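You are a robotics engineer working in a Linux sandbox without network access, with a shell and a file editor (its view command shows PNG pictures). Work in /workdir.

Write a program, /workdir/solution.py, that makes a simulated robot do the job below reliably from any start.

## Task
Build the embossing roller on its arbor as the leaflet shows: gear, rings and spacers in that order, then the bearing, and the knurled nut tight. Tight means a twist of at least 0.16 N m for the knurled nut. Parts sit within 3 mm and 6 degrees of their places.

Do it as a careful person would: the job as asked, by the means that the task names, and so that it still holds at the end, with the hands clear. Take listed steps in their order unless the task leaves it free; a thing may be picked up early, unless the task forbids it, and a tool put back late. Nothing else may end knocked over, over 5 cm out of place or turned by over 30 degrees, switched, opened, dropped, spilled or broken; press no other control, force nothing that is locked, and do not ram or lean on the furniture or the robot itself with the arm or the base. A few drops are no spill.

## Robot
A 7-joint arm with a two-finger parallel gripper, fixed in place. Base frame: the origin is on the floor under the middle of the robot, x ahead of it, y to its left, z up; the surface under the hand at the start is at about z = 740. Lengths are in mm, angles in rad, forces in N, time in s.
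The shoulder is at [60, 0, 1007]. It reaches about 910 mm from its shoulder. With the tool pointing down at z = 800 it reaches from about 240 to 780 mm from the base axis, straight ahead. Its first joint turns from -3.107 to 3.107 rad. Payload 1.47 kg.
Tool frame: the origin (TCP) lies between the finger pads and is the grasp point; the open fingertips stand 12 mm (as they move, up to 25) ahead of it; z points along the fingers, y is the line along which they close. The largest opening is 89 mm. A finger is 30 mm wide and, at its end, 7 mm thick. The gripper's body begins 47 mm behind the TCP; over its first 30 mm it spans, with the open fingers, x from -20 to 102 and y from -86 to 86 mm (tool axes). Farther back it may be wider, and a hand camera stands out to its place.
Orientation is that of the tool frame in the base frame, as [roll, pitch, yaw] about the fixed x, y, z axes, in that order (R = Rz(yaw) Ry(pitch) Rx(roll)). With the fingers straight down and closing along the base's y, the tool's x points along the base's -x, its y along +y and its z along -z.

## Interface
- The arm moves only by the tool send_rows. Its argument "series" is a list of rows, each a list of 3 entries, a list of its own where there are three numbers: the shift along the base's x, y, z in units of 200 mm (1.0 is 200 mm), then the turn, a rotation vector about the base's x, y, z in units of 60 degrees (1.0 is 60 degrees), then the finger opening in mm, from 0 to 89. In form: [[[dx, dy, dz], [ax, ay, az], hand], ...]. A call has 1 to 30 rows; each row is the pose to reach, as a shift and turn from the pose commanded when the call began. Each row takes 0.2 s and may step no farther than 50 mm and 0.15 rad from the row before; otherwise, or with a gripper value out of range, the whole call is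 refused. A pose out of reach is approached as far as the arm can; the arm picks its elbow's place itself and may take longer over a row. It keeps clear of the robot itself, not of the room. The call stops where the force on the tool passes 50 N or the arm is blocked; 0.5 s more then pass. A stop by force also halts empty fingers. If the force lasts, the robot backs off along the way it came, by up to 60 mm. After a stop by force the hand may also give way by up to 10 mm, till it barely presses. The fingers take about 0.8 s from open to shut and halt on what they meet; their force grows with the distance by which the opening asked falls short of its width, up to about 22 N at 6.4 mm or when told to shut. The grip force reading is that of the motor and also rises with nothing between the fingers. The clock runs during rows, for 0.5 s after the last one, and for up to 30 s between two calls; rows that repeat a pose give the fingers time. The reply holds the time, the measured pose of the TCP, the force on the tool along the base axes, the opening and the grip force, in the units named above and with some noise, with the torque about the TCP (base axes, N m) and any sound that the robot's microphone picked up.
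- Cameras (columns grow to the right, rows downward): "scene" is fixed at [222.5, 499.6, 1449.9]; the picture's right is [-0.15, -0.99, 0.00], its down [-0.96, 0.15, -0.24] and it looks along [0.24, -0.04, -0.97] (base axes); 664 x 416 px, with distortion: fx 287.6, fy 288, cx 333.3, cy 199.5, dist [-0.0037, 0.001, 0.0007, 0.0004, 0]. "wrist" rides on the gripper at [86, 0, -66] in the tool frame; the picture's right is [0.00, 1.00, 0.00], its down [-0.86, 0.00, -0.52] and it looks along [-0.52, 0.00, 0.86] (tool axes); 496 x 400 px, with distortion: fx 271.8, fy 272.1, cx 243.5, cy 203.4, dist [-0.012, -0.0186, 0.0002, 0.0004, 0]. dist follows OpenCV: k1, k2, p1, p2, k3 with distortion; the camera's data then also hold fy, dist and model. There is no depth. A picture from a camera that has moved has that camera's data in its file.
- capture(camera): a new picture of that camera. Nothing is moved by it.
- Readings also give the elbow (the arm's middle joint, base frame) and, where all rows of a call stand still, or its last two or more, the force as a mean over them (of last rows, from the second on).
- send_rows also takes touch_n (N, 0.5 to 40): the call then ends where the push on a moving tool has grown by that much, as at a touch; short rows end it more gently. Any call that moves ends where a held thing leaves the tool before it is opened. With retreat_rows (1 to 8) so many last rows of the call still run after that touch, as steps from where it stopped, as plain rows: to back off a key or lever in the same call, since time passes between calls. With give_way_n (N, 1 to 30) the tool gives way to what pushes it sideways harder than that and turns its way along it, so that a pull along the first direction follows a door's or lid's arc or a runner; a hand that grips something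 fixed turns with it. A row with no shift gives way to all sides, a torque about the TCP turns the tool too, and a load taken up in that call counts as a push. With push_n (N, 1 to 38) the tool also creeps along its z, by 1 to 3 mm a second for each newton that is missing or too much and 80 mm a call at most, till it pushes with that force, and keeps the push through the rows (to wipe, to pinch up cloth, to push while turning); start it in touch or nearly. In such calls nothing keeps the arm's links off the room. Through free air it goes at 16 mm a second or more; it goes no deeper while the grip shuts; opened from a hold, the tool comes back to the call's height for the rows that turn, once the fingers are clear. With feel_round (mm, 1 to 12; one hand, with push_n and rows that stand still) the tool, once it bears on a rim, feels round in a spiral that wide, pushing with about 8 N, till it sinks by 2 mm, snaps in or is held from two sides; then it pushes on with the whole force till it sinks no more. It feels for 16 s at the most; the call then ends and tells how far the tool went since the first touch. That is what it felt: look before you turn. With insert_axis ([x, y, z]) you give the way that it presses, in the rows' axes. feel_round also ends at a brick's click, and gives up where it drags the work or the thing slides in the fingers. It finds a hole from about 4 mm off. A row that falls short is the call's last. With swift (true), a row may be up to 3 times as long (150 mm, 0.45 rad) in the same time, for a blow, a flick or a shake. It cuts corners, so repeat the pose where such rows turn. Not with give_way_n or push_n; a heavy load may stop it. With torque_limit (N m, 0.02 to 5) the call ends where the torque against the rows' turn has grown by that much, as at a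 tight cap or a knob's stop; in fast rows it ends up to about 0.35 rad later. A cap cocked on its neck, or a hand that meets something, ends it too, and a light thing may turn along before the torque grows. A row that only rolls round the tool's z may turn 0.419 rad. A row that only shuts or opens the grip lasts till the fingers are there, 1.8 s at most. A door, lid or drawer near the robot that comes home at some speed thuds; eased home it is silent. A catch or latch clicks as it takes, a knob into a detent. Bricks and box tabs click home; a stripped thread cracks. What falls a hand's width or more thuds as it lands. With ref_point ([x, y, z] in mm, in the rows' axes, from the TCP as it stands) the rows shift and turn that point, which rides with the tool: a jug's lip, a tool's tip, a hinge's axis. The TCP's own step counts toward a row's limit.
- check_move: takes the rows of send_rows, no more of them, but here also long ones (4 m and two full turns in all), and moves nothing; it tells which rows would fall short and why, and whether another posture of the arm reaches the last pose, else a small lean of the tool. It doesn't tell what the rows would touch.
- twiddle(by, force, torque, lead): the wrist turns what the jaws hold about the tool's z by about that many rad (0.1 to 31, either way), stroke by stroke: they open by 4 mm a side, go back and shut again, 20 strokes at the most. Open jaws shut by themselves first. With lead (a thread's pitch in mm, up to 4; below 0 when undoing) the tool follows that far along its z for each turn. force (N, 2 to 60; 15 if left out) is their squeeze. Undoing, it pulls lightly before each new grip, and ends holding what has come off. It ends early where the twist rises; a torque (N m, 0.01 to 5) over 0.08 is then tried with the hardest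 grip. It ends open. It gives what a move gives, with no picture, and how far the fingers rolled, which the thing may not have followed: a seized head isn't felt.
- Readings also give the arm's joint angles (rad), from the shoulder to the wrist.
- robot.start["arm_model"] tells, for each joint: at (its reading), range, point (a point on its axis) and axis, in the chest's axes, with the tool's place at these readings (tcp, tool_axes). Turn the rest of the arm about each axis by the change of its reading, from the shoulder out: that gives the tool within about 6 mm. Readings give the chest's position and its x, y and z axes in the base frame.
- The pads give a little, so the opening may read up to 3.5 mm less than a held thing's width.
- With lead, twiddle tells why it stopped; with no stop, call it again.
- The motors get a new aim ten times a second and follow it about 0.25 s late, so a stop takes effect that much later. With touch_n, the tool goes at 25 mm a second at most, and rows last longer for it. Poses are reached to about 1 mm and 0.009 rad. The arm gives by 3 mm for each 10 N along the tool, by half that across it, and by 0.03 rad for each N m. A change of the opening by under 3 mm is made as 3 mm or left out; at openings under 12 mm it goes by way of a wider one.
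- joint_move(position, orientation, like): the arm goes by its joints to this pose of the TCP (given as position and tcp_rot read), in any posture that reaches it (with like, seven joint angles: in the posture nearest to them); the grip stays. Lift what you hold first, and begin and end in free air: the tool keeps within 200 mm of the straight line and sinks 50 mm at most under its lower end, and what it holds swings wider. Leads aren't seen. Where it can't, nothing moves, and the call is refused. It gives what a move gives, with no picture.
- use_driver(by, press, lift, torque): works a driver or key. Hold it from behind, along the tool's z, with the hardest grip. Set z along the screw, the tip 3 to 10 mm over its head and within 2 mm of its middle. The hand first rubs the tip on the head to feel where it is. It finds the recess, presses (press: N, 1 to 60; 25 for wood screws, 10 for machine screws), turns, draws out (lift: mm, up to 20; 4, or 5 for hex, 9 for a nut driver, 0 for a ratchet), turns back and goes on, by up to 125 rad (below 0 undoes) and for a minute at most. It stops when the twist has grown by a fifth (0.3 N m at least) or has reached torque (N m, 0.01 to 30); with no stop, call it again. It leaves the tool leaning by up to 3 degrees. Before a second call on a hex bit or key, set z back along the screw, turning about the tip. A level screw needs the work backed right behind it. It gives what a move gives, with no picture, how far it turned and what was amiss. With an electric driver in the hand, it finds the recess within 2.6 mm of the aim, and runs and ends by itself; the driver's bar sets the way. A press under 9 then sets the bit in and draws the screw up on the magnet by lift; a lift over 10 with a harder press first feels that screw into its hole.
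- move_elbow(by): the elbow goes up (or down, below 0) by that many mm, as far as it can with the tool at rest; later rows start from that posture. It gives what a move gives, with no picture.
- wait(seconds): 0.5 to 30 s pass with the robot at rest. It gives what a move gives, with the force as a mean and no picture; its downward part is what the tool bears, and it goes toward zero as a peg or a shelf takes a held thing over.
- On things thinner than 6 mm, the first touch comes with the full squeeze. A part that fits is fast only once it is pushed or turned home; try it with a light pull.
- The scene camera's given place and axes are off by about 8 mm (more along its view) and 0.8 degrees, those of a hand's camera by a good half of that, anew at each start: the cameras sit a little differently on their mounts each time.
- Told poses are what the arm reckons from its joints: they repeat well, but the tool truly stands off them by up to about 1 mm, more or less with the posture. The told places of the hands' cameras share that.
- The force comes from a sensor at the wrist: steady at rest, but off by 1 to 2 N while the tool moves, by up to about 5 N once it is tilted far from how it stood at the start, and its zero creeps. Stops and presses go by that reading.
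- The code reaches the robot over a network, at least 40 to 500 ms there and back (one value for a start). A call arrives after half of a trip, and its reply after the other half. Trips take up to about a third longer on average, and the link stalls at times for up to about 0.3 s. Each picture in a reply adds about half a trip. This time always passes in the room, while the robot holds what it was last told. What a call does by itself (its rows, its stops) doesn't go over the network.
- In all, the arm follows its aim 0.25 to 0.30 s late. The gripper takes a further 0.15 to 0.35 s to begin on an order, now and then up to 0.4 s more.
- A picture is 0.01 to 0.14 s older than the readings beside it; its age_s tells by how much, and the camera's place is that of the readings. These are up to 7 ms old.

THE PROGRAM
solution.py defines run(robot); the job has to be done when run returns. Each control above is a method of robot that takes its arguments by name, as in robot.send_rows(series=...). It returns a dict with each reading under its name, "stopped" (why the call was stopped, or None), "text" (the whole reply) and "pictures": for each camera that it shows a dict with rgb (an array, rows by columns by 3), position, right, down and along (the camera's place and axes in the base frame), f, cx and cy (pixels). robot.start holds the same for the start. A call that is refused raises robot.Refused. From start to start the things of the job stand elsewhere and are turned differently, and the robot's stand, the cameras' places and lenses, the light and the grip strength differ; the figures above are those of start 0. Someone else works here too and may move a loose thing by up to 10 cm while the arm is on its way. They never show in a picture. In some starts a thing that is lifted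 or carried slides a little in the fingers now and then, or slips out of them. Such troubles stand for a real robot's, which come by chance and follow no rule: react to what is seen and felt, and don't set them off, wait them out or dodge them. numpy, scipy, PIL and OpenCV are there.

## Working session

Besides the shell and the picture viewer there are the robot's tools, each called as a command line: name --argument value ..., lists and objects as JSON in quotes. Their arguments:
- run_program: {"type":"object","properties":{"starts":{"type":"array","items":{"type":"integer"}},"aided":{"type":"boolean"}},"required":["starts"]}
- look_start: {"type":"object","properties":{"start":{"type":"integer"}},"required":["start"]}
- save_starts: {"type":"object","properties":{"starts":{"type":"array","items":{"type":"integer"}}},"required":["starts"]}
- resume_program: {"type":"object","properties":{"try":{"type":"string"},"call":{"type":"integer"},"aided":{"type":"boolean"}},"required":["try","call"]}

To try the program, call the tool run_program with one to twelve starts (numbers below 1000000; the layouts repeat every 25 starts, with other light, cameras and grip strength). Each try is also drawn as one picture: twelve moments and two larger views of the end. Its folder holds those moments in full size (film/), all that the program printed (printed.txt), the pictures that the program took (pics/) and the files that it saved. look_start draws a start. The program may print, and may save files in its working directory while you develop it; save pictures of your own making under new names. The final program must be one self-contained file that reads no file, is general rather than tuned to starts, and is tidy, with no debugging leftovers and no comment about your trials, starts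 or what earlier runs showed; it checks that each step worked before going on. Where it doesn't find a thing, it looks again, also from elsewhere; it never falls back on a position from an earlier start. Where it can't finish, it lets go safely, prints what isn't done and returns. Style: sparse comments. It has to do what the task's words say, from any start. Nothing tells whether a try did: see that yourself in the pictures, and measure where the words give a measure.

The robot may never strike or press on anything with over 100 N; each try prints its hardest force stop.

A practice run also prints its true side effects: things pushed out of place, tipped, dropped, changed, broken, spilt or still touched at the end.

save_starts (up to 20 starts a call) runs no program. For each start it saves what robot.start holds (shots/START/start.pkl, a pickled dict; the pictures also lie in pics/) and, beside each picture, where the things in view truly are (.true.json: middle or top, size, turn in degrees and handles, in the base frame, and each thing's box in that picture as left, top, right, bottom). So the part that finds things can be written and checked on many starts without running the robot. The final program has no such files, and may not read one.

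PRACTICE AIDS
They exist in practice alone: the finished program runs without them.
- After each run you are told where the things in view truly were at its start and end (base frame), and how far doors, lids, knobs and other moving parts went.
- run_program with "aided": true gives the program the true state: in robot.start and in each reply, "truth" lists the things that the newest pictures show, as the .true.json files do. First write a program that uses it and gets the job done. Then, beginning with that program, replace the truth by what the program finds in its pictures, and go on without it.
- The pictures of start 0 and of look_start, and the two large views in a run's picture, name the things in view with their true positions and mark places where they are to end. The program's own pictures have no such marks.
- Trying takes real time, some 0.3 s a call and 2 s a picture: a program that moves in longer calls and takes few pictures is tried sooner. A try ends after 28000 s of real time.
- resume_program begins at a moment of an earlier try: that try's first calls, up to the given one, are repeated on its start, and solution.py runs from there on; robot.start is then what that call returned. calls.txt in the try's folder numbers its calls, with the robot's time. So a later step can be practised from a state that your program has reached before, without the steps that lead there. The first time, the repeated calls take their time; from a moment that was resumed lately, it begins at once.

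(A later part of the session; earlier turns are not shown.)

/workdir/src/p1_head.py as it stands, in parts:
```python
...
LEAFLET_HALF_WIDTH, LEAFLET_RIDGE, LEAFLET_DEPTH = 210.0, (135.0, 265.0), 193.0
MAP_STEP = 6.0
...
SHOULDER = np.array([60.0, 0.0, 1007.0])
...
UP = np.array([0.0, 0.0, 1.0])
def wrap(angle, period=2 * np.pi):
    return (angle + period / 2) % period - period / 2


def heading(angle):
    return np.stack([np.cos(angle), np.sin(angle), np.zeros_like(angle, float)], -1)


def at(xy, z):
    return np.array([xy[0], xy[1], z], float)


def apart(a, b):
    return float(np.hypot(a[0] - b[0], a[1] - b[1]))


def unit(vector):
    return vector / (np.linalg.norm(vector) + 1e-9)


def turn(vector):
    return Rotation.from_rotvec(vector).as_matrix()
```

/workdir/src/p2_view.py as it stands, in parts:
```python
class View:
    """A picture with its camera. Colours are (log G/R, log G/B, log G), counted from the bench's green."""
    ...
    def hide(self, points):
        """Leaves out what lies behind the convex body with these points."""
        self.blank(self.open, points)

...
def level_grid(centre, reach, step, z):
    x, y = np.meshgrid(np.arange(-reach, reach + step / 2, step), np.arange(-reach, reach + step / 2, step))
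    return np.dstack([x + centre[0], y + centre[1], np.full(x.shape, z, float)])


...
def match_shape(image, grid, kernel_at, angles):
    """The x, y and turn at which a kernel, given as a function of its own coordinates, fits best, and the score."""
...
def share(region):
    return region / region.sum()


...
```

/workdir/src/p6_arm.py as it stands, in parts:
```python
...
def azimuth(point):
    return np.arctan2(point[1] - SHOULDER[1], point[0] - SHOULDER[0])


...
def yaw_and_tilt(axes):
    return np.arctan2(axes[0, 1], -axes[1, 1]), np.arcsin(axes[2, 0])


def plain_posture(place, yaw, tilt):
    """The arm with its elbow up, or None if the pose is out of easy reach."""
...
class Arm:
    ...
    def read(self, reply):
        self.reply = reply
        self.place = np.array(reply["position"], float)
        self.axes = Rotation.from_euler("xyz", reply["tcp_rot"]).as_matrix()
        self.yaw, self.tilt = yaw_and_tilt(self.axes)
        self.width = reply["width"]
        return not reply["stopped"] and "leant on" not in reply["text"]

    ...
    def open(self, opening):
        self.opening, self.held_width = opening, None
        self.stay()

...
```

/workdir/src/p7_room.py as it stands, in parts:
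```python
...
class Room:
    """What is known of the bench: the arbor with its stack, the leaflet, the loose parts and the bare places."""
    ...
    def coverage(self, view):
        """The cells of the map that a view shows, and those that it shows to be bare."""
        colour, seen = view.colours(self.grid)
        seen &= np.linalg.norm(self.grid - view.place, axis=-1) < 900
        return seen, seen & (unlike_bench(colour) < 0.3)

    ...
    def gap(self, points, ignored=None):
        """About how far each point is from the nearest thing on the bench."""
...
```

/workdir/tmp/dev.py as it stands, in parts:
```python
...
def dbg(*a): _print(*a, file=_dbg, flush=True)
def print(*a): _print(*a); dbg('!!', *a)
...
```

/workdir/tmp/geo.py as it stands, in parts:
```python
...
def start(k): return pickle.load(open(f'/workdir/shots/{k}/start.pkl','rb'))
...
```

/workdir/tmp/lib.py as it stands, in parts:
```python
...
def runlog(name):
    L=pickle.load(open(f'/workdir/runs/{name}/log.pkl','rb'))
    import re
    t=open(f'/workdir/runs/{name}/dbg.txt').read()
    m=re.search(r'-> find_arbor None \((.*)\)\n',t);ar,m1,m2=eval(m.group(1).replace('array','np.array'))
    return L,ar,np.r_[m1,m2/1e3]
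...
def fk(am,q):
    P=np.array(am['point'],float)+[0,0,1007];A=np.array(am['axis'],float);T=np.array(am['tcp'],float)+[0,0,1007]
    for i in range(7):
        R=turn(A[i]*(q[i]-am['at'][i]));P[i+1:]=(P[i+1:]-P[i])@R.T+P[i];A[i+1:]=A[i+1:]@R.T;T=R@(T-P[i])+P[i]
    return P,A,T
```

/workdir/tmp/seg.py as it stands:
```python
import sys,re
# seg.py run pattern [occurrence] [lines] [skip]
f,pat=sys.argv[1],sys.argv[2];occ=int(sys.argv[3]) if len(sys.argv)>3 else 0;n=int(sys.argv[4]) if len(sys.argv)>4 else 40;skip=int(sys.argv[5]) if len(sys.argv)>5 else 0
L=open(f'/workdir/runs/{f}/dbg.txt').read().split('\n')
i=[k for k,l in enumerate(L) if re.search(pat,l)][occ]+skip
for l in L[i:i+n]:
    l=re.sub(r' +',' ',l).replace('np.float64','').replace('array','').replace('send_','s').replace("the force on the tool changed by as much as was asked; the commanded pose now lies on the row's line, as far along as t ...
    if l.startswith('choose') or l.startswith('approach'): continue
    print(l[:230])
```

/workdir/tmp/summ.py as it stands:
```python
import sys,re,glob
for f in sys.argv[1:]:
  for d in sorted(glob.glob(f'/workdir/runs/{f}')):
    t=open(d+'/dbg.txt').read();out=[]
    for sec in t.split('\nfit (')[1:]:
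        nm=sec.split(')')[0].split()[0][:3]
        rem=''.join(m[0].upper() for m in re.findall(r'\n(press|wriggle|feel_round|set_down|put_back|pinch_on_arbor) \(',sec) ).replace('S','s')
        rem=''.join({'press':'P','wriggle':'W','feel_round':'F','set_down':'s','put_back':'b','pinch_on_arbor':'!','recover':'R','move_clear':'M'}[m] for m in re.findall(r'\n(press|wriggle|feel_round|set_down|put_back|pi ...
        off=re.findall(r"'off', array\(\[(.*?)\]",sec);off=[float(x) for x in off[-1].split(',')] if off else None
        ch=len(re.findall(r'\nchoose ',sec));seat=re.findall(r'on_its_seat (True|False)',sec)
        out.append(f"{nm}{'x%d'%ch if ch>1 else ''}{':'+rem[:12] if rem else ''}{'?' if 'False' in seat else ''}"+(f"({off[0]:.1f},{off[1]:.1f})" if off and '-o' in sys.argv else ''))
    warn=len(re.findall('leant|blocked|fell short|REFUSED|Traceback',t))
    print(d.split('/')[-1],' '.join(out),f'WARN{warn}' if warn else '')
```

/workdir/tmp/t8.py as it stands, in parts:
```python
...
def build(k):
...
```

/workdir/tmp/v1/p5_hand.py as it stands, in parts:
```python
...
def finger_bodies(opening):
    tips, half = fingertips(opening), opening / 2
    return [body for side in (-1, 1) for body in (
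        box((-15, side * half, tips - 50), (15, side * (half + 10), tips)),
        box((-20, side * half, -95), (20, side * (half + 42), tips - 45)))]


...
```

```bash
cd /workdir; python tmp/summ.py '013_*'; grep -E 'leant|blocked|fell short|REFUSED' runs/013_*/dbg.txt | sed 's/ \+/ /g' | cut -c1-330; python tmp/seg.py 013_start12 'fit \(ball' 0 100 | cut -c1-210
```

```text
013_start1 dri bra bla ste redx2:s blux2:s red:W ste:W bla:W bra bal knu 
013_start12 dri:W bra bla ste red blux2:s red ste:WF bla brax2:s balx6:bbMMbMsW knu:W WARN19
013_start13 dri bra bla ste red:W blux3:sbR red:W ste:W bla:W bra:W bal:W knu 
013_start16 drix3:W bra:W bla:W ste:W red:W blux2:s red:W stex2:sW bla bra bal knu:W WARN2
013_start17 drix2:W bra:W blax4:sbRW ste:W red blu red ste blax2:s brax2:s bal knu 
013_start18 dri:W bra bla:W ste red blu:W red ste:W bla bra balx2:bR knu 
013_start19 dri:W brax3:bs bla:W ste red blu:WF red ste bla:W bra balx2:s knux3:sbRW WARN3
013_start21 drix3:s bra bla:W ste red blux2:sW red ste:W bla:WF bra bal:W knu 
013_start22 dri:W bra bla:W ste:W red:W blux2:s redx2:bRW ste:W bla:W bra:W balx2:s knu 
013_start24 drix2:bR bra bla stex2:bR red blux2:sW red:W ste:W blax3:sW bra bal knu WARN2
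013_start6 dri bra bla ste red blu:W red ste bla:W bra balx5:sbRb!Rs? knux2:bs 
013_start7 dri bra bla:W ste:W red:W blux2:s red ste bla:W bra bal knu 
runs/013_start12/dbg.txt: 278 send_ 6 t446 [548.5 659.4 847.3] [0.84 0.97] F [-0.4, -1.2, 1.0] w 45.1 q [-0.25 -0.16 -0.17] ['the forearm leant on something, up to 34 N', 'stops so far: 1', 'stopped in row 6: the arm was blocked; the commanded pose is now the measured one']
runs/013_start12/dbg.txt: 279 send_ 1 t447 [549.1 659.3 847.7] [0.84 0.97] F [-0.6, -1.2, 1.0] w 45.1 q [-0.25 -0.16 -0.17] ['the forearm leant on something, up to 7 N', 'stops so far: 1']
runs/013_start12/dbg.txt: 280 send_ 3 t449 [549.3 658.7 886.9] [0.84 0.96] F [-0.7, -1.2, 0.8] w 45.1 q [-0.22 -0.17 -0.11] ['the forearm leant on something, up to 6 N', 'stops so far: 1']
runs/013_start12/dbg.txt: 292 send_ 18 {'touch_n': 6} t489 [554.2 668.7 832.2] [0.83 0.97] F [-0.7, -1.6, 0.7] w 61.3 q [-0.27 -0.22 -0.15] ['the forearm leant on something, up to 43 N', 'hardest press of base, trunk or arm so far: 41 N', 'stops so far: 2', 'stopped in row 18: the arm was blocked (forearm on something outside); 
runs/013_start12/dbg.txt: 294 send_ 11 {'touch_n': 5} t492 [555.3 678.2 830.8] [0.84 1. ] F [-0.8, -1.1, 1.0] w 61.3 q [-0.27 -0.21 -0.17] ['the forearm leant on something, up to 46 N', 'hardest press of base, trunk or arm so far: 41 N', 'stops so far: 3', 'stopped in row 8: the arm was blocked (forearm on something outside); th
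runs/013_start12/dbg.txt: 295 send_ 1 t494 [555.5 678.3 831.1] [0.84 1. ] F [-0.9, -1.3, 0.8] w 24.0 q [-0.27 -0.21 -0.17] ['the forearm leant on something, up to 5 N', 'hardest press of base, trunk or arm so far: 41 N', 'stops so far: 3']
runs/013_start12/dbg.txt: 296 send_ 1 t495 [555.2 678.1 831.1] [0.84 1. ] F [-1.0, -1.4, 1.0] w 61.3 q [-0.28 -0.21 -0.17] ['the forearm leant on something, up to 14 N', 'hardest press of base, trunk or arm so far: 41 N', 'stops so far: 3']
runs/013_start12/dbg.txt: 297 send_ 12 {'touch_n': 5} t498 [558.8 679.7 831.4] [0.84 1.01] F [-0.7, -1.9, 0.4] w 61.3 q [-0.27 -0.2 -0.17] ['the forearm leant on something, up to 43 N', 'hardest press of base, trunk or arm so far: 41 N', 'stops so far: 4', 'stopped in row 7: the arm was blocked (forearm on something outside); th
runs/013_start12/dbg.txt: 298 send_ 1 t499 [558.9 680. 831.9] [0.84 1.01] F [-1.1, -1.2, 0.8] w 24.0 q [-0.27 -0.2 -0.17] ['the forearm leant on something, up to 6 N', 'hardest press of base, trunk or arm so far: 41 N', 'stops so far: 4']
runs/013_start12/dbg.txt: 299 send_ 1 t501 [559.1 680.3 832.3] [0.84 1.01] F [-1.2, -1.2, 0.8] w 61.3 q [-0.28 -0.2 -0.17] ['the forearm leant on something, up to 7 N', 'hardest press of base, trunk or arm so far: 41 N', 'stops so far: 4']
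runs/013_start12/dbg.txt: 300 send_ 14 {'touch_n': 5} t503 [561.9 682.8 834.6] [0.84 1.03] F [-1.1, -2.1, 0.5] w 61.3 q [-0.29 -0.19 -0.18] ['the forearm leant on something, up to 49 N', 'hardest press of base, trunk or arm so far: 41 N', 'stops so far: 5', 'stopped in row 8: the arm was blocked (forearm on something outside); t
runs/013_start12/dbg.txt: 301 send_ 1 t505 [562. 683. 835.] [0.84 1.03] F [-1.0, -1.4, 0.7] w 24.0 q [-0.29 -0.19 -0.18] ['the forearm leant on something, up to 9 N', 'hardest press of base, trunk or arm so far: 41 N', 'stops so far: 5']
runs/013_start12/dbg.txt: 302 send_ 1 t506 [562. 683. 835.] [0.84 1.03] F [-0.7, -1.3, 0.9] w 24.0 q [-0.29 -0.19 -0.18] ['the forearm leant on something, up to 5 N', 'hardest press of base, trunk or arm so far: 41 N', 'stops so far: 5']
runs/013_start12/dbg.txt: 303 send_ 2 t507 [561.1 682.2 844.8] [0.84 1.03] F [-0.6, -1.6, 0.8] w 24.0 q [-0.28 -0.2 -0.17] ['the forearm leant on something, up to 8 N', 'hardest press of base, trunk or arm so far: 41 N', 'stops so far: 5']
runs/013_start16/dbg.txt: REFUSED joint_move it found no way there; nothing moved
runs/013_start16/dbg.txt: REFUSED joint_move it found no way there; nothing moved
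runs/013_start19/dbg.txt: 49 send_ 3 {'touch_n': 5} t86 [633.9 613.5 791. ] [0.72 0.96] F [3.3, -5.4, -2.7] w 70.7 q [-0.25 -0.42 -0.13] ['the forearm leant on something, up to 12 N']
runs/013_start19/dbg.txt: 50 send_ 1 t87 [633.9 613.5 791. ] [0.72 0.96] F [3.2, -5.4, -2.8] w 70.7 q [-0.25 -0.42 -0.13] ['the forearm leant on something, up to 13 N']
runs/013_start19/dbg.txt: 51 send_ 3 t88 [632.4 612.1 825. ] [0.72 0.95] F [3.3, -5.5, -2.9] w 70.7 q [-0.2 -0.44 -0.09] ['the forearm leant on something, up to 16 N']
runs/013_start24/dbg.txt: REFUSED joint_move it found no way there; nothing moved
runs/013_start24/dbg.txt: REFUSED joint_move it found no way there; nothing moved
fit (ball bearing)
 -> choose (ball bearing@[569.7 672.7]/0.99 G([561. 664. 769.] sw-0.10 tilt0.95 room31)) 
 276 s 11 t444 [505.3 604.1 966.9] [0.82 0.95] F [0.4, -1.3, 1.1] w 45.1 q [-0.3 -0.2 -0.11] 
 277 capture 64
 278 s 6 t446 [548.5 659.4 847.3] [0.84 0.97] F [-0.4, -1.2, 1.0] w 45.1 q [-0.25 -0.16 -0.17] ['the forearm leant on something, up to 34 N', 'stops so far: 1', 'stopped in row 6: the arm was blocked; the comma
!! ball bearing: the arm met something on its way down
put_back (ball bearing)
 279 s 1 t447 [549.1 659.3 847.7] [0.84 0.97] F [-0.6, -1.2, 1.0] w 45.1 q [-0.25 -0.16 -0.17] ['the forearm leant on something, up to 7 N', 'stops so far: 1']
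 280 s 3 t449 [549.3 658.7 886.9] [0.84 0.96] F [-0.7, -1.2, 0.8] w 45.1 q [-0.22 -0.17 -0.11] ['the forearm leant on something, up to 6 N', 'stops so far: 1']
 281 s 2 t450 [548.9 658.4 966. ] [0.84 0.97] F [-0.7, -1.3, 0.6] w 45.1 q [-0.16 -0.19 0.02] ['stops so far: 1']
 -> choose (ball bearing@[569.7 672.7]/0.99 G([558. 668. 769.] sw-0.51 tilt0.95 room28)) 
 282 s 20 t456 [484.5 634.4 966.3] [0.42 0.95] F [-1.3, -1.5, 0.8] w 45.1 q [-0.44 -0.86 0.38] ['stops so far: 1']
 283 capture 65
 284 s 6 t459 [557.8 668. 808.3] [0.43 0.95] F [-1.4, -1.6, 0.8] w 45.1 q [-0.42 -0.79 0.29] ['stops so far: 1']
 285 capture 66
 -> approach view 
!! ball bearing: there is no room to move it to
put_back (ball bearing)
 286 s 1 t466 [557.7 668.2 807.2] [0.43 0.95] F [-1.2, -1.5, 0.8] w 45.1 q [-0.42 -0.79 0.29] ['stops so far: 1']
 287 s 3 t467 [557.8 667.2 846.5] [0.42 0.95] F [-1.1, -1.5, 0.5] w 45.1 q [-0.39 -0.77 0.32] ['stops so far: 1']
 288 s 3 t469 [557.4 667.7 965.6] [0.42 0.95] F [-1.5, -1.6, 0.9] w 45.1 q [-0.28 -0.7 0.47] ['stops so far: 1']
 -> choose (ball bearing@[569. 672.7]/1.67 G([561. 664. 769.] sw-0.10 tilt0.95 room31)) 
move_clear (ball bearing@[569. 672.7]/1.67 G([561. 664. 769.] sw-0.10 tilt0.95 room31))
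 289 s 3 t475 [557.6 667.9 1061.3] [0.42 0.95] F [-1.1, -1.5, 1.6] w 61.3 q [-0.19 -0.61 0.64] ['stops so far: 1']
 290 joint 0 t478 [392.4 450.8 1060.2] [0.94 -0. ] F [-0.5, 0.1, -0.1] w 61.3 q [0.04 -0.01 1.45] ['stops so far: 1']
 291 s 11 t481 [505.2 603.3 965.7] [0.83 0.95] F [-1.0, -1.3, 0.5] w 61.3 q [-0.3 -0.3 -0.12] ['stops so far: 1']
 292 s 18 {t: 6} t489 [554.2 668.7 832.2] [0.83 0.97] F [-0.7, -1.6, 0.7] w 61.3 q [-0.27 -0.22 -0.15] ['the forearm leant on something, up to 43 N', 'hardest press of base, trunk or arm so far: 41 N', 'stops s
 293 s 1 t490 [554.1 668.8 832.1] [0.83 0.97] F [-0.9, -1.5, 0.9] w 61.3 q [-0.26 -0.22 -0.15] ['hardest press of base, trunk or arm so far: 41 N', 'stops so far: 2']
 294 s 11 {t: 5} t492 [555.3 678.2 830.8] [0.84 1. ] F [-0.8, -1.1, 1.0] w 61.3 q [-0.27 -0.21 -0.17] ['the forearm leant on something, up to 46 N', 'hardest press of base, trunk or arm so far: 41 N', 'stops so
 295 s 1 t494 [555.5 678.3 831.1] [0.84 1. ] F [-0.9, -1.3, 0.8] w 24.0 q [-0.27 -0.21 -0.17] ['the forearm leant on something, up to 5 N', 'hardest press of base, trunk or arm so far: 41 N', 'stops so far: 3']
 296 s 1 t495 [555.2 678.1 831.1] [0.84 1. ] F [-1.0, -1.4, 1.0] w 61.3 q [-0.28 -0.21 -0.17] ['the forearm leant on something, up to 14 N', 'hardest press of base, trunk or arm so far: 41 N', 'stops so far: 3'
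 297 s 12 {t: 5} t498 [558.8 679.7 831.4] [0.84 1.01] F [-0.7, -1.9, 0.4] w 61.3 q [-0.27 -0.2 -0.17] ['the forearm leant on something, up to 43 N', 'hardest press of base, trunk or arm so far: 41 N', 'stops so
 298 s 1 t499 [558.9 680. 831.9] [0.84 1.01] F [-1.1, -1.2, 0.8] w 24.0 q [-0.27 -0.2 -0.17] ['the forearm leant on something, up to 6 N', 'hardest press of base, trunk or arm so far: 41 N', 'stops so far: 4']
 299 s 1 t501 [559.1 680.3 832.3] [0.84 1.01] F [-1.2, -1.2, 0.8] w 61.3 q [-0.28 -0.2 -0.17] ['the forearm leant on something, up to 7 N', 'hardest press of base, trunk or arm so far: 41 N', 'stops so far: 4']
 300 s 14 {t: 5} t503 [561.9 682.8 834.6] [0.84 1.03] F [-1.1, -2.1, 0.5] w 61.3 q [-0.29 -0.19 -0.18] ['the forearm leant on something, up to 49 N', 'hardest press of base, trunk or arm so far: 41 N', 'stops s
 301 s 1 t505 [562. 683. 835.] [0.84 1.03] F [-1.0, -1.4, 0.7] w 24.0 q [-0.29 -0.19 -0.18] ['the forearm leant on something, up to 9 N', 'hardest press of base, trunk or arm so far: 41 N', 'stops so far: 5']
 302 s 1 t506 [562. 683. 835.] [0.84 1.03] F [-0.7, -1.3, 0.9] w 24.0 q [-0.29 -0.19 -0.18] ['the forearm leant on something, up to 5 N', 'hardest press of base, trunk or arm so far: 41 N', 'stops so far: 5']
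 303 s 2 t507 [561.1 682.2 844.8] [0.84 1.03] F [-0.6, -1.6, 0.8] w 24.0 q [-0.28 -0.2 -0.17] ['the forearm leant on something, up to 8 N', 'hardest press of base, trunk or arm so far: 41 N', 'stops so far: 5']
 304 s 1 t508 [561. 682.4 845.2] [0.84 1.03] F [-0.7, -1.6, 1.0] w 0.0 q [-0.28 -0.2 -0.17] ['hardest press of base, trunk or arm so far: 41 N', 'stops so far: 5']
 305 s 1 t510 [561. 682.4 845.2] [0.84 1.03] F [-0.8, -1.6, 0.9] w 21.9 q [-0.28 -0.2 -0.17] ['hardest press of base, trunk or arm so far: 41 N', 'stops so far: 5']
 306 s 3 t512 [561.4 682.1 884.9] [0.84 1.03] F [-1.2, -1.2, 0.8] w 21.9 q [-0.25 -0.22 -0.12] ['hardest press of base, trunk or arm so far: 41 N', 'stops so far: 5']
 307 s 3 t513 [561. 682.1 966.6] [0.84 1.03] F [-0.9, -1.5, 0.9] w 21.9 q [-0.17 -0.24 0. ] ['hardest press of base, trunk or arm so far: 41 N', 'stops so far: 5']
 308 s 1 t515 [561. 682.3 966.7] [0.84 1.03] F [-0.7, -1.3, 0.7] w 88.8 q [-0.17 -0.24 0. ] ['hardest press of base, trunk or arm so far: 41 N', 'stops so far: 5']
 309 s 3 t516 [561.3 682.7 1058.2] [0.84 1.02] F [-0.3, -1.5, 0.7] w 88.8 q [-0.07 -0.23 0.21] ['hardest press of base, trunk or arm so far: 41 N', 'stops so far: 5']
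 310 joint 0 t519 [420.4 90.3 1060. ] [0.25 0.55] F [-1.0, -1.2, 0.5] w 88.8 q [0. 0.01 0.75] ['hardest press of base, trunk or arm so far: 41 N', 'stops so far: 5']
 311 capture 67
 312 joint 0 t522 [430.9 373. 1059.9] [0.79 0.55] F [-0.6, -0.5, 0.6] w 88.8 q [0.03 0.01 0.59] ['hardest press of base, trunk or arm so far: 41 N', 'stops so far: 5']
 313 capture 68
 -> choose (ball bearing@[572.1 675.2]/0.54 G([561. 670. 769.] sw-0.51 tilt0.95 room28)) 
move_clear (ball bearing@[572.1 675.2]/0.54 G([561. 670. 769.] sw-0.51 tilt0.95 room28))
!! ball bearing: there is no room to move it to
put_back (ball bearing)
 314 s 1 t527 [431.2 372.2 1059.8] [0.79 0.54] F [-0.6, -0.9, 0.6] w 88.8 q [0.03 0.01 0.6 ] ['hardest press of base, trunk or arm so far: 41 N', 'stops so far: 5']
 315 joint 0 t529 [420.9 89.7 1060. ] [0.24 0.55] F [-1.3, -0.6, 0.7] w 88.8 q [0. 0. 0.75] ['hardest press of base, trunk or arm so far: 41 N', 'stops so far: 5']
 316 capture 69
 317 joint 0 t532 [431.9 370.4 1060.2] [0.78 0.55] F [-0.6, -0.9, 0.3] w 88.8 q [0.02 0.01 0.59] ['hardest press of base, trunk or arm so far: 41 N', 'stops so far: 5']
 318 capture 70
 -> choose (ball bearing@[569.6 673. ]/0.54 G([562. 669. 770.] sw-0.40 tilt0.8 room16)) 
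move_clear (ball bearing@[569.6 673. ]/0.54 G([562. 669. 770.] sw-0.40 tilt0.8 room16))
 319 joint 0 t535 [380.9 458.8 1060.3] [0.96 -0. ] F [0.0, -0.1, 0.0] w 88.8 q [0.02 -0.01 1.45] ['hardest press of base, trunk or arm so far: 41 N', 'stops so far: 5']
 320 s 11 t538 [504.4 634.9 965.5] [0.52 0.8 ] F [-0.7, -1.2, 1.0] w 60.8 q [-0.3 -0.48 0.4 ] ['hardest press of base, trunk or arm so far: 41 N', 'stops so far: 5']
 321 s 18 {t: 6} t545 [561. 668.4 808.5] [0.52 0.8 ] F [-1.1, -1.6, 0.9] w 60.8 q [-0.29 -0.43 0.32] ['hardest press of base, trunk or arm so far: 41 N', 'stops so far: 5']
 322 s 1 t547 [561.9 669.1 808.9] [0.52 0.8 ] F [-0.9, -1.4, 0.9] w 60.8 q [-0.29 -0.43 0.32] ['hardest press of base, trunk or arm so far: 41 N', 'stops so far: 5']
 323 s 5 {t: 5} t549 [561.9 669.2 783.7] [0.52 0.8 ] F [-1.1, -1.2, 0.7] w 60.8 q [-0.3 -0.43 0.3 ] ['hardest press of base, trunk or arm so far: 41 N', 'stops so far: 5']
 324 s 1 t551 [561.9 668.9 784. ] [0.52 0.8 ] F [-1.2, -1.3, 0.8] w 23.5 q [-0.29 -0.42 0.3 ] ['hardest press of base, trunk or arm so far: 41 N', 'stops so far: 5']
 325 s 1 t552 [561.9 668.9 784. ] [0.52 0.8 ] F [-1.1, -1.3, 0.8] w 60.8 q [-0.29 -0.42 0.3 ] ['hardest press of base, trunk or arm so far: 41 N', 'stops so far: 5']
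 326 s 2 {t: 5} t553 [561.7 669.2 777.4] [0.52 0.81] F [-1.1, -1.6, 0.6] w 60.8 q [-0.32 -0.43 0.28] ['hardest press of base, trunk or arm so far: 41 N', 'stops so far: 5']
 327 s 1 t555 [561.5 668.5 778.4] [0.52 0.81] F [-0.7, -0.7, 2.5] w 21.9 q [-0.32 -0.43 0.28] ['hardest press of base, trunk or arm so far: 41 N', 'stops so far: 5', 'stopped in row 1: the held thing left the t
 328 s 1 t557 [561.5 668.5 778.4] [0.52 0.81] F [-1.1, -1.4, 0.7] w 60.8 q [-0.32 -0.43 0.28] ['hardest press of base, trunk or arm so far: 41 N', 'stops so far: 5']
 329 s 2 {t: 5} t558 [561.7 668.4 769.8] [0.52 0.8 ] F [-1.0, -1.4, 0.4] w 60.8 q [-0.32 -0.43 0.29] ['hardest press of base, trunk or arm so far: 41 N', 'stops so far: 5']
 330 s 1 t560 [562.4 668.4 770.5] [0.52 0.81] F [-1.0, -1.3, 1.1] w 31.6 q [-0.32 -0.43 0.29] ['hardest press of base, trunk or arm so far: 41 N', 'stops so far: 5']
 331 s 3 t562 [561.4 668.9 802.2] [0.52 0.81] F [-1.2, -1.3, 0.4] w 31.6 q [-0.3 -0.43 0.31] ['hardest press of base, trunk or arm so far: 41 N', 'stops so far: 5']
set_down (ball bearing G([440. 533. 770.] sw-0.41 tilt0.8 room15))
 332 s 8 t564 [440.1 532.8 802.5] [0.55 0.8 ] F [-1.1, -1.2, 0.4] w 31.6 q [-0.85 -0.53 -0.22] ['hardest press of base, trunk or arm so far: 41 N', 'stops so far: 5']
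 333 s 8 {t: 4} t567 [440.6 533.5 770.6] [0.55 0.8 ] F [-1.4, -0.7, 1.4] w 31.6 q [-0.85 -0.47 -0.27] ['hardest press of base, trunk or arm so far: 41 N', 'stops so far: 5', "stopped in row 8: touch"]
 334 wait 0 {'seconds': 0.5} t568 [440.6 533.5 770.6] [0.55 0.8 ] F [-1.1, -1.3, 0.8] w 31.6 q [-0.85 -0.47 -0.27] ['hardest press of base, trunk or arm so far: 41 N', 'stops so far: 5']
 335 s 1 t570 [440.7 533.5 770.7] [0.55 0.79] F [-1.1, -1.1, 0.6] w 50.8 q [-0.84 -0.48 -0.26] ['hardest press of base, trunk or arm so far: 41 N', 'stops so far: 5']
 336 s 2 t571 [439.7 532.8 807.6] [0.55 0.8 ] F [-0.8, -1.5, 0.3] w 50.8 q [-0.84 -0.51 -0.21] ['hardest press of base, trunk or arm so far: 41 N', 'stops so far: 5']
 337 s 5 t573 [382.1 499.4 965.9] [0.55 0.81] F [-1.1, -0.7, 1.1] w 50.8 q [-1.26 -0.72 0.15] ['hardest press of base, trunk or arm so far: 41 N', 'stops so far: 5']
 -> choose (ball bearing@[447.6 538.3]/0.50 G([448. 538. 767.] sw0.00 tilt0 room32)) 
 338 s 3 t574 [383. 498.6 1060.2] [0.55 0.81] F [-1.2, -1.2, 0.3] w 44.8 q [-1.34 -0.97 0.56] ['hardest press of base, trunk or arm so far: 41 N', 'stops so far: 5']
 339 joint 0 t577 [387.5 454.3 1060.1] [0.95 0. ] F [-0.3, 0.1, -0.2] w 44.8 q [0.02 -0.01 1.44] ['hardest press of base, trunk or arm so far: 41 N', 'stops so far: 5']
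 340 s 4 t579 [433.2 517.9 965.3] [0.94 0. ] F [-0.5, 0.3, -0.5] w 44.8 q [0.03 -0.02 1.33] ['hardest press of base, trunk or arm so far: 41 N', 'stops so far: 5']
 341 capture 71
 342 s 6 t582 [448.4 538.6 805.7] [0.95 -0. ] F [-0.4, 0.2, -0.6] w 44.8 q [0.04 -0.03 1.04] ['hardest press of base, trunk or arm so far: 41 N', 'stops so far: 5']
 343 capture 72
 -> approach view 
close_on (ball bearing [448.41 537.96 750. ] ([448.41 537.96 767.05] 0.95 0))
 344 s 3 {t: 5} t584 [447.6 537.3 780.7] [0.94 0. ] F [-0.3, 0.0, -0.4] w 44.8 q [0.04 -0.04 0.98] ['hardest press of base, trunk or arm so far: 41 N', 'stops so far: 5']
 345 s 3 {t: 5} t585 [449.3 538.5 767.3] [0.94 0. ] F [-0.4, 0.6, -0.4] w 44.8 q [0.04 -0.04 0.95] ['hardest press of base, trunk or arm so far: 41 N', 'stops so far: 5']
 346 s 1 t587 [448.9 538.4 767.2] [0.94 -0. ] F [-0.7, 0.3, -0.1] w 32.1 q [0.04 -0.04 0.96] ['hardest press of base, trunk or arm so far: 41 N', 'stops so far: 5']
```

```bash
cd /workdir && ls runs/013_start12; sed -n 276,280p runs/013_start12/calls.txt | cut -c1-300; cat > tmp/t11.py <<'E'
import sys,os;sys.path.insert(0,'/workdir/tmp')
from lib import *
am=start(0)['arm_model']
rows=[]
for d in sorted(glob.glob('/workdir/runs/01[03]_*')):
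    L=pickle.load(open(d+'/log.pkl','rb'))
    for n,_,_,rep in L:
        pl=np.array(rep['position']);ax=Rotation.from_euler('xyz',rep['tcp_rot']).as_matrix();yaw,tilt=yaw_and_tilt(ax)
        if abs(tilt)>0.1 and pl[2]<1000:
            q=rep['joint angles'];P,A,T=fk(am,q);f=ax[:,2]
            po=plain_posture(pl,yaw,tilt)
            # true wrist centre: crossing of joint 5 and 6 axes
            w=P[4]+A[4]*((P[5]-P[4])@A[4])
            out=heading(azimuth(pl));w0=pl-247*f-76*unit(out-f*(out@f))
            w1=pl-247*f-76*ax[:,0]
            print(os.path.basename(d)[4:],n,'d%.0f z%.0f sw%.2f t%.2f'%(apart(pl,SHOULDER),pl[2],wrap(yaw-azimuth(pl)),tilt),'q',np.array(q)[[2,4,5,6]],'iter %.0f plain %.0f toolx %.0f'%(np.linalg.norm(po.wrist-w) if po else -1,np.linalg.norm(w0-w),np.linalg.norm(w1-w)))
E
python tmp/t11.py | awk '{k=$1 $3 $5 $6; if(!(k in s)){s[k]=1;print}}' | grep -E 't0\.[5-9]' | head -70
```

```text
calls.txt
dbg.txt
film
film.png
log.pkl
pics
printed.txt
solution.py
276 443.5 s send_rows
277 443.7 s capture
278 446.1 s send_rows
279 447.1 s send_rows
280 448.7 s send_rowsTraceback (most recent call last):
  File "/workdir/tmp/t11.py", line 7, in <module>
    for n,_,_,rep in L:
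        ^^^^^^^^^
ValueError: too many values to unpack (expected 4)
```

```bash
cd /workdir && sed -i 's/for n,_,_,rep in L:/for e in L:\n        n,rep=e[0],e[3]/' tmp/t11.py && python tmp/t11.py | awk '{k=$1 $3 $5 $6; if(!(k in s)){s[k]=1;print}}' | grep -E 't0\.[5-9]' | grep -v 'z9[56]' | head -70
```

```text
Traceback (most recent call last):
  File "/workdir/tmp/t11.py", line 9, in <module>
    pl=np.array(rep['position']);ax=Rotation.from_euler('xyz',rep['tcp_rot']).as_matrix();yaw,tilt=yaw_and_tilt(ax)
                ~~~^^^^^^^^^^^^
IndexError: invalid index to scalar variable.
```

```bash
cd /workdir && sed -i 's/n,rep=e\[0\],e\[3\]/n,rep=e[0],e[3]\n        if not isinstance(rep,dict): continue/' tmp/t11.py && python tmp/t11.py | awk '{k=$1 $3 $5 $6; if(!(k in s)){s[k]=1;print}}' | grep -E 't0\.[5-9]' | grep -v 'z9[56]' | head -70
```

```text
start1 139 d811 z807 sw0.00 t0.50 q [ 0.21 -0.29  0.58  0.13] iter 9 plain 10 toolx 10
start17 80 d846 z811 sw-0.10 t0.81 q [ 0.03 -0.43  0.18  0.46] iter 3 plain 24 toolx 34
start17 116 d845 z809 sw-0.10 t0.80 q [ 0.04 -0.46  0.19  0.48] iter 4 plain 25 toolx 36
start23 141 d856 z805 sw0.20 t0.95 q [ 0.41 -0.02  0.01 -0.47] iter 51 plain 10 toolx 35
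start23 215 d821 z806 sw-0.00 t0.65 q [ 0.05 -0.11  0.31  0.07] iter 4 plain 5 toolx 5
start23 252 d795 z808 sw-0.00 t0.50 q [ 0.03 -0.05  0.5   0.03] iter 2 plain 2 toolx 2
start7 141 d777 z806 sw-0.40 t0.65 q [-0.26 -0.32  0.3   0.8 ] iter 18 plain 23 toolx 58
start1 135 d810 z807 sw-0.20 t0.50 q [ 0.11 -0.33  0.62  0.41] iter 5 plain 14 toolx 31
start12 285 d833 z808 sw-0.50 t0.95 q [-0.42 -0.79  0.29  1.44] iter 12 plain 51 toolx 100
start16 195 d835 z805 sw-0.00 t0.65 q [ 0.22 -0.35  0.4   0.18] iter 14 plain 13 toolx 13
start17 255 d820 z809 sw0.00 t0.65 q [ 0.12 -0.21  0.32  0.12] iter 10 plain 10 toolx 10
start17 288 d841 z805 sw-0.41 t0.95 q [-0.4  -0.75  0.2   1.33] iter 14 plain 51 toolx 93
start19 48 d839 z805 sw-0.11 t0.95 q [-0.25 -0.43 -0.11  0.68] iter 25 plain 38 toolx 51
start19 56 d839 z806 sw-0.41 t0.95 q [-0.26 -0.99  0.25  1.45] iter 7 plain 60 toolx 100
start19 255 d826 z808 sw-0.01 t0.65 q [ 0.08 -0.17  0.34  0.11] iter 6 plain 7 toolx 8
start21 144 d826 z807 sw0.00 t0.65 q [ 0.15 -0.28  0.35  0.16] iter 11 plain 12 toolx 12
start24 236 d837 z807 sw-0.01 t0.80 q [-0.02  0.02  0.1  -0.  ] iter 3 plain 2 toolx 1
start24 242 d834 z806 sw0.10 t0.95 q [ 0.24  0.14 -0.14 -0.4 ] iter 89 plain 17 toolx 30
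start7 130 d780 z804 sw-0.70 t0.50 q [-0.3  -0.14  0.73  0.94] iter 11 plain 12 toolx 68
```

```bash
cd /workdir && cat tmp/t8.py; python tmp/seg.py 013_start16 'fit \(drive' 0 60 | cut -c1-150 | grep -v capture | head -50; grep -E -- '-> survey' runs/013_start16/dbg.txt | cut -c1-900; grep -E -- '-> survey' runs/013_*/dbg.txt | cut -c1-90
```

```text
exec(open('tmp/lib.py').read())
import time
def build(k):
    s=start(k);T={}
    for cam in ('scene','wrist'):
        for t in json.load(open(f'/workdir/shots/{k}/pics/000_{cam}.true.json'))['things']: T[tuple(t['centre'])]=t
    T=list(T.values())
    v=View(s['pictures']['scene']);ar,_=match_plate(v,spot_plate(v)[0]);ar[:2]=(ar[:2]/10).round()*10
    ar[2]=round(ar[2]/(np.pi/2))*np.pi/2
    r=Room(ar);r.parts=[Part(KINDS[t['name']],np.array(t['centre'][:2]),1) for t in T if t['name'] in KINDS]
    back=turn(ar[2]*UP)[:,1];back=back*np.sign(back@(at(ar,0)-at(SHOULDER,0)))
    for t in T:
        if t['name']=='leaflet':
            a=np.radians(t['yaw']);a=[a+i*np.pi/2 for i in range(4)];a=max(a,key=lambda a:heading(a+np.pi/2)@back)
            r.leaflet=np.r_[(np.array(t['centre'])-96.5*heading(a+np.pi/2))[:2],a]
    d=r.grid-at(ar,BENCH);r.bare=(d@back>-240)&(d@back<460)&(np.abs(d@np.cross(UP,back))<560)&(r.gap(r.grid.reshape(-1,3)+UP).reshape(r.bare.shape)>3)
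    return r
if __name__=='__main__':
  for k in map(int,sys.argv[1:]):
    r=build(k);out=[];t0=time.time()
    for kind in LEAFLET_ORDER:
        m=[p for p in r.parts if p.kind is kind]
        if m:
            c=r.choice(m,r.arbor)
            if not c: out.append(f'NONE {kind.name} {m[0].place}');r.forget(m[0])
            else:
                p,g=c;r.forget(p)
                if g.grip[2] or g.room<12:
                    l=g.grip[2] and r.landing(p,g.grip)
                    out.append(f"{kind.name[:3]} d{apart(p.place,SHOULDER):.0f} t{g.grip[2]} s{wrap(g.grip[1]-azimuth(g.grip[0])):.1f} r{g.room:.0f}"+('' if not g.grip[2] else f" L{apart(l.grip[0],p.place):.0f}" if l else ' NOLANDING'))
        r.stack+=kind.height
    print(k,'' if r.leaflet is not None else 'noleaf',' | '.join(out),f'{time.time()-t0:.0f}s',flush=True)
fit (drive gear)
 22 joint 0 t38 [471.5 -44.3 1059.5] [-0.1 0.54] F [0.2, 0.3, -0.1] w 88.8 q [-0. 0. 0.68] 
 24 joint 0 t41 [475.4 230.2 1059.8] [0.51 0.55] F [0.1, 0.3, -0.3] w 88.8 q [0.01 0.01 0.61] 
 26 joint 0 t43 [439.3 464.3 1060.2] [0.89 0.54] F [0.5, 0.1, -0.3] w 88.8 q [0.07 -0.01 0.62] 
 28 joint 0 t45 [641.5 82.4 1059.9] [0.14 0.55] F [0.4, 0.0, -0.2] w 88.8 q [-0.26 -0. 0.61] 
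 30 joint 0 t48 [383.3 104.6 1060. ] [0.32 0.55] F [0.2, 0.1, -0.2] w 88.8 q [0. 0.01 0.82] 
 32 joint 0 t51 [560.3 331.8 1060. ] [0.58 0.54] F [-0.1, -0.1, -0.5] w 88.8 q [0.04 -0.01 0.62] 
 34 joint 0 t53 [316.6 377.9 1060.2] [0.97 0.54] F [-0.1, 0.2, -0.1] w 88.8 q [0.03 0.02 0.63] 
 36 joint 0 t55 [448.1 457.9 1059.6] [0.87 0.54] F [0.2, 0.2, -0.1] w 88.8 q [-0. 0. 0.62] 
 38 joint 0 t56 [273.4 560.5 1059.6] [1.21 0.54] F [-0.1, 0.4, 0.1] w 88.8 q [0.19 -0.01 0.62] 
 40 joint 0 t60 [623.4 -207. 1060.5] [-0.35 0.54] F [0.2, 0.4, -0.3] w 88.8 q [-0.12 0.02 0.62] 
 REFUSED joint_move it found no way there; nothing moved
 42 s 8 t64 [323.9 -215.4 1059.9] [-0.68 0.54] F [0.4, 0.2, -0.2] w 88.8 q [-0.27 -0.38 0.88] 
 -> choose (brass dot ring@[446.7 144.1]/0.91 G([447. 144. 764.] sw0.10 tilt0 room21)) 
 44 joint 0 t67 [447.2 143. 1059.6] [0.36 0. ] F [0.2, 0.4, -0.2] w 88.8 q [-0.01 -0. 1.35] 
 45 s 3 t68 [447. 144.6 966.5] [0.45 -0.01] F [0.2, -0.1, -0.3] w 68.8 q [-0.01 -0.01 1.09] 
 47 s 6 t71 [444.5 143. 802.1] [0.46 0. ] F [0.1, 0.4, 0.0] w 68.8 q [-0. 0. 0.58] 
 -> approach view 
 49 s 5 t73 [447.2 144.6 965.4] [0.46 0. ] F [-0.1, 0.2, 0.0] w 68.8 q [0.01 0. 1.08] 
 51 s 1 t75 [447. 144.1 965.8] [0.46 0. ] F [0.0, 0.3, -0.4] w 88.8 q [0.01 0. 1.08] 
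 52 s 3 t77 [447.2 145.7 1060.3] [0.46 0. ] F [0.0, 0.2, -0.3] w 88.8 q [0.01 0. 1.35] 
 53 joint 0 t78 [471.3 -44.6 1059.9] [-0.11 0.54] F [0.2, 0.6, 0.1] w 88.8 q [0. 0. 0.68] 
 55 joint 0 t81 [475.6 231.3 1060. ] [0.51 0.54] F [0.2, 0.5, -0.2] w 88.8 q [0.01 0.01 0.61] 
 57 joint 0 t84 [439.7 463.9 1059.8] [0.89 0.54] F [0.2, 0.5, -0.1] w 88.8 q [0.06 0. 0.62] 
 59 joint 0 t86 [642.2 82.4 1060.5] [0.15 0.54] F [0.1, 0.7, -0.1] w 88.8 q [-0.27 -0. 0.61] 
 61 joint 0 t89 [383.7 104.5 1060.2] [0.31 0.55] F [0.2, 0.5, -0.2] w 88.8 q [0. 0.01 0.83] 
 63 joint 0 t92 [560. 332.1 1060.5] [0.58 0.54] F [0.0, 0.5, -0.2] w 88.8 q [0.04 -0. 0.62] 
 65 joint 0 t94 [317.3 377.7 1059.9] [0.97 0.55] F [0.6, 0.4, -0.2] w 88.8 q [0.03 0.01 0.62] 
 67 joint 0 t97 [447.3 457.4 1059.9] [0.87 0.55] F [0.1, 0.4, -0.1] w 88.8 q [-0. 0.01 0.61] 
 69 joint 0 t99 [275.9 560.2 1059.7] [1.2 0.54] F [0.1, 0.5, -0.3] w 88.8 q [0.18 -0.02 0.62] 
 71 joint 0 t102 [624. -209. 1060.5] [-0.35 0.54] F [0.1, 0.4, -0.2] w 88.8 q [-0.11 0.02 0.62] 
 REFUSED joint_move it found no way there; nothing moved
 73 s 8 t106 [323.2 -213.2 1059.4] [-0.68 0.54] F [0.1, 0.3, -0.4] w 88.8 q [-0.24 -0.35 0.88] 
 -> survey None (array([678.44, 478.77,   4.64]), 12, '(brass dot ring@[303.7 191.8]/0.88 ball bearing@[444.1 344.3]/1.19 knurled nut@[552.8 374.9]/0.92 brass dot ring@[446.7 144.1]/0.91 red spacer@[503.  469.6]/0.99 steel quilting ring@[564.6 -64.1]/0.66 black spacer@[383.2 -53.5]/0.63 red spacer@[559.2  38.9]/0.64 steel quilting ring@[352.2  63.5]/0.57 black spacer@[330.9 395.8]/0.61 steel quilting ring@[470.8 601.7]/0.64 blued wave ring@[535.3 690.8]/0.59)')
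runs/013_start1/dbg.txt: -> survey None (array([207.89, 212.27,   1.57]), 12, '(drive gear
runs/013_start12/dbg.txt: -> survey None (array([213.61, 573.88,   1.57]), 12, '(steel qui
runs/013_start13/dbg.txt: -> survey None (array([ 703.75, -553.38,    3.11]), 12, '(drive 
runs/013_start16/dbg.txt: -> survey None (array([678.44, 478.77,   4.64]), 12, '(brass dot
runs/013_start17/dbg.txt: -> survey None (array([687.84, 623.66,   4.57]), 12, '(ball bear
runs/013_start18/dbg.txt: -> survey None (array([708.53, 477.8 ,   4.5 ]), 12, '(brass dot
runs/013_start19/dbg.txt: -> survey None (array([516.7 , 979.15,   0.  ]), 12, '(black spa
runs/013_start21/dbg.txt: -> survey None (array([621.99, 528.79,   4.75]), 12, '(ball bear
runs/013_start22/dbg.txt: -> survey None (array([698.48, 535.83,   4.75]), 12, '(black spa
runs/013_start24/dbg.txt: -> survey None (array([ 713.56, -578.8 ,    3.14]), 12, '(steel 
runs/013_start6/dbg.txt: -> survey None (array([702.38, 424.25,   4.54]), 12, '(blued wave
runs/013_start7/dbg.txt: -> survey None (array([ 687.73, -669.51,    3.14]), 12, '(brass d
```

```bash
cd /workdir && cat > tmp/t12.py <<'E'
exec(open('tmp/t8.py').read().split("if __name__")[0])
for k in range(25):
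    r=build(k);ar=r.arbor
    back=turn(ar[2]*UP)[:,1];back=back*np.sign(back@(at(ar,0)-at(SHOULDER,0)))
    if r.leaflet is None: print(k,'none');continue
    d=at(r.leaflet,0)-at(ar,0)
    print(k,ar,'leaf',r.leaflet,'along %.0f back %.0f rel %.0f'%(d@np.cross(UP,back),d@back,np.degrees(wrap(r.leaflet[2]+np.pi/2-np.arctan2(back[1],back[0])))), 'mingap %.0f'%min(r.gap(np.array([at(p.place,745)]),p)[0]-p.kind.radius for p in r.parts))
E
python tmp/t12.py
```

```text
0 none
1 none
2 none
3 none
4 none
5 none
6 none
7 none
8 none
9 none
10 none
11 none
12 none
13 none
14 none
15 none
16 none
17 none
18 none
19 none
20 none
21 none
22 none
23 none
24 none
```

```bash
cd /workdir && cat > tmp/t13.py <<'E'
import sys,os,re;sys.path.insert(0,'/workdir/tmp')
from lib import *
TR={6:(796,412,-101),12:(752,651,-99),16:(776,470,-94),17:(781,612,-98),18:(803,461,-103),19:(859,504,-89),21:(717,532,-88),22:(792,545,-90)}
def match2(ev,grid):
    def kernel_at(axes):
        along, depth = np.abs(patch @ axes[:, 0]) - LEAFLET_HALF_WIDTH, patch @ axes[:, 1]
        under = (along < 0) & (depth > 0) & (depth < 100)
        before = (along < 0) & (depth < 0) & (depth > -30)
        beside = (along > 0) & (along < 30) & (depth > -30) & (depth < 60)
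        return share(before) + share(beside) - share(under & ((along > -30) | (depth < 30)))
    patch = level_grid((0, 0), 45 * MAP_STEP, MAP_STEP, 0)
    return match_shape(ev, grid, kernel_at, np.radians(np.arange(0, 360, 2)))
ims=[]
for k in (1,6,7,12,13,16,17,18,19,21,22,24):
    run=f'013_start{k}';L,ar,mount=runlog(run);t=open(f'/workdir/runs/{run}/dbg.txt').read()
    n=int(re.findall(r'capture (\d+)',t.split('-> survey')[0])[-1])
    r=Room(ar);seen=r.bare.copy()
    for i in range(1,n+1):
        _,pic,_,rep=L[i];v=View(pic,mount);pl=np.array(rep['position']);ax=Rotation.from_euler('xyz',rep['tcp_rot']).as_matrix()
        for b in finger_bodies(rep['width']): v.hide(b@ax.T+pl)
        s,b=r.coverage(v);seen|=s;r.bare|=b
    ev=2.0*r.bare-seen
    lf,sc=match2(ev,r.grid);c=lf[:2]+96.5*heading(lf[2]+np.pi/2)[:2]
    print(k,n,lf,round(sc,2),c.round(),round(np.degrees(wrap(lf[2]))),TR.get(k))
    im=cv2.cvtColor(((ev+1)*110).astype(np.uint8),cv2.COLOR_GRAY2BGR)
    e=[((lf[:2]+s*210*heading(lf[2])[:2]-r.grid[0,0,:2])/MAP_STEP).round().astype(int) for s in(-1,1)]
    cv2.line(im,tuple(map(int,e[0])),tuple(map(int,e[1])),(0,0,255),1);cv2.putText(im,str(k),(5,15),0,.5,(0,255,255));ims.append(im)
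cv2.imwrite('/workdir/tmp/a.png',np.vstack([np.hstack(ims[i:i+4]) for i in range(0,12,4)]))
E
python tmp/t13.py
```

```text
1 8 [711.89 596.27   4.71] 1.97 [808. 596.] -90 None
6 8 [702.38 424.25   4.54] 2.53 [797. 407.] -100 (796, 412, -101)
7 8 [ 681.73 -669.51    3.14] 2.15 [ 682. -766.] -180 None
12 8 [657.61 663.88   4.54] 1.89 [753. 647.] -100 (752, 651, -99)
13 8 [ 703.75 -553.38    3.11] 2.21 [ 700. -650.] 178 None
16 8 [678.44 472.77   4.71] 2.36 [775. 473.] -90 (776, 470, -94)
17 8 [681.84 623.66   4.61] 2.15 [778. 614.] -96 (781, 612, -98)
18 8 [708.53 477.8    4.5 ] 2.24 [803. 458.] -102 (803, 461, -103)
19 8 [762.7  487.15   4.75] 2.17 [859. 491.] -88 (859, 504, -89)
21 8 [621.99 528.79   4.75] 2.39 [718. 532.] -88 (717, 532, -88)
22 8 [698.48 529.83   4.75] 2.35 [795. 533.] -88 (792, 545, -90)
24 8 [ 713.56 -578.8     3.14] 2.19 [ 714. -675.] -180 None
```

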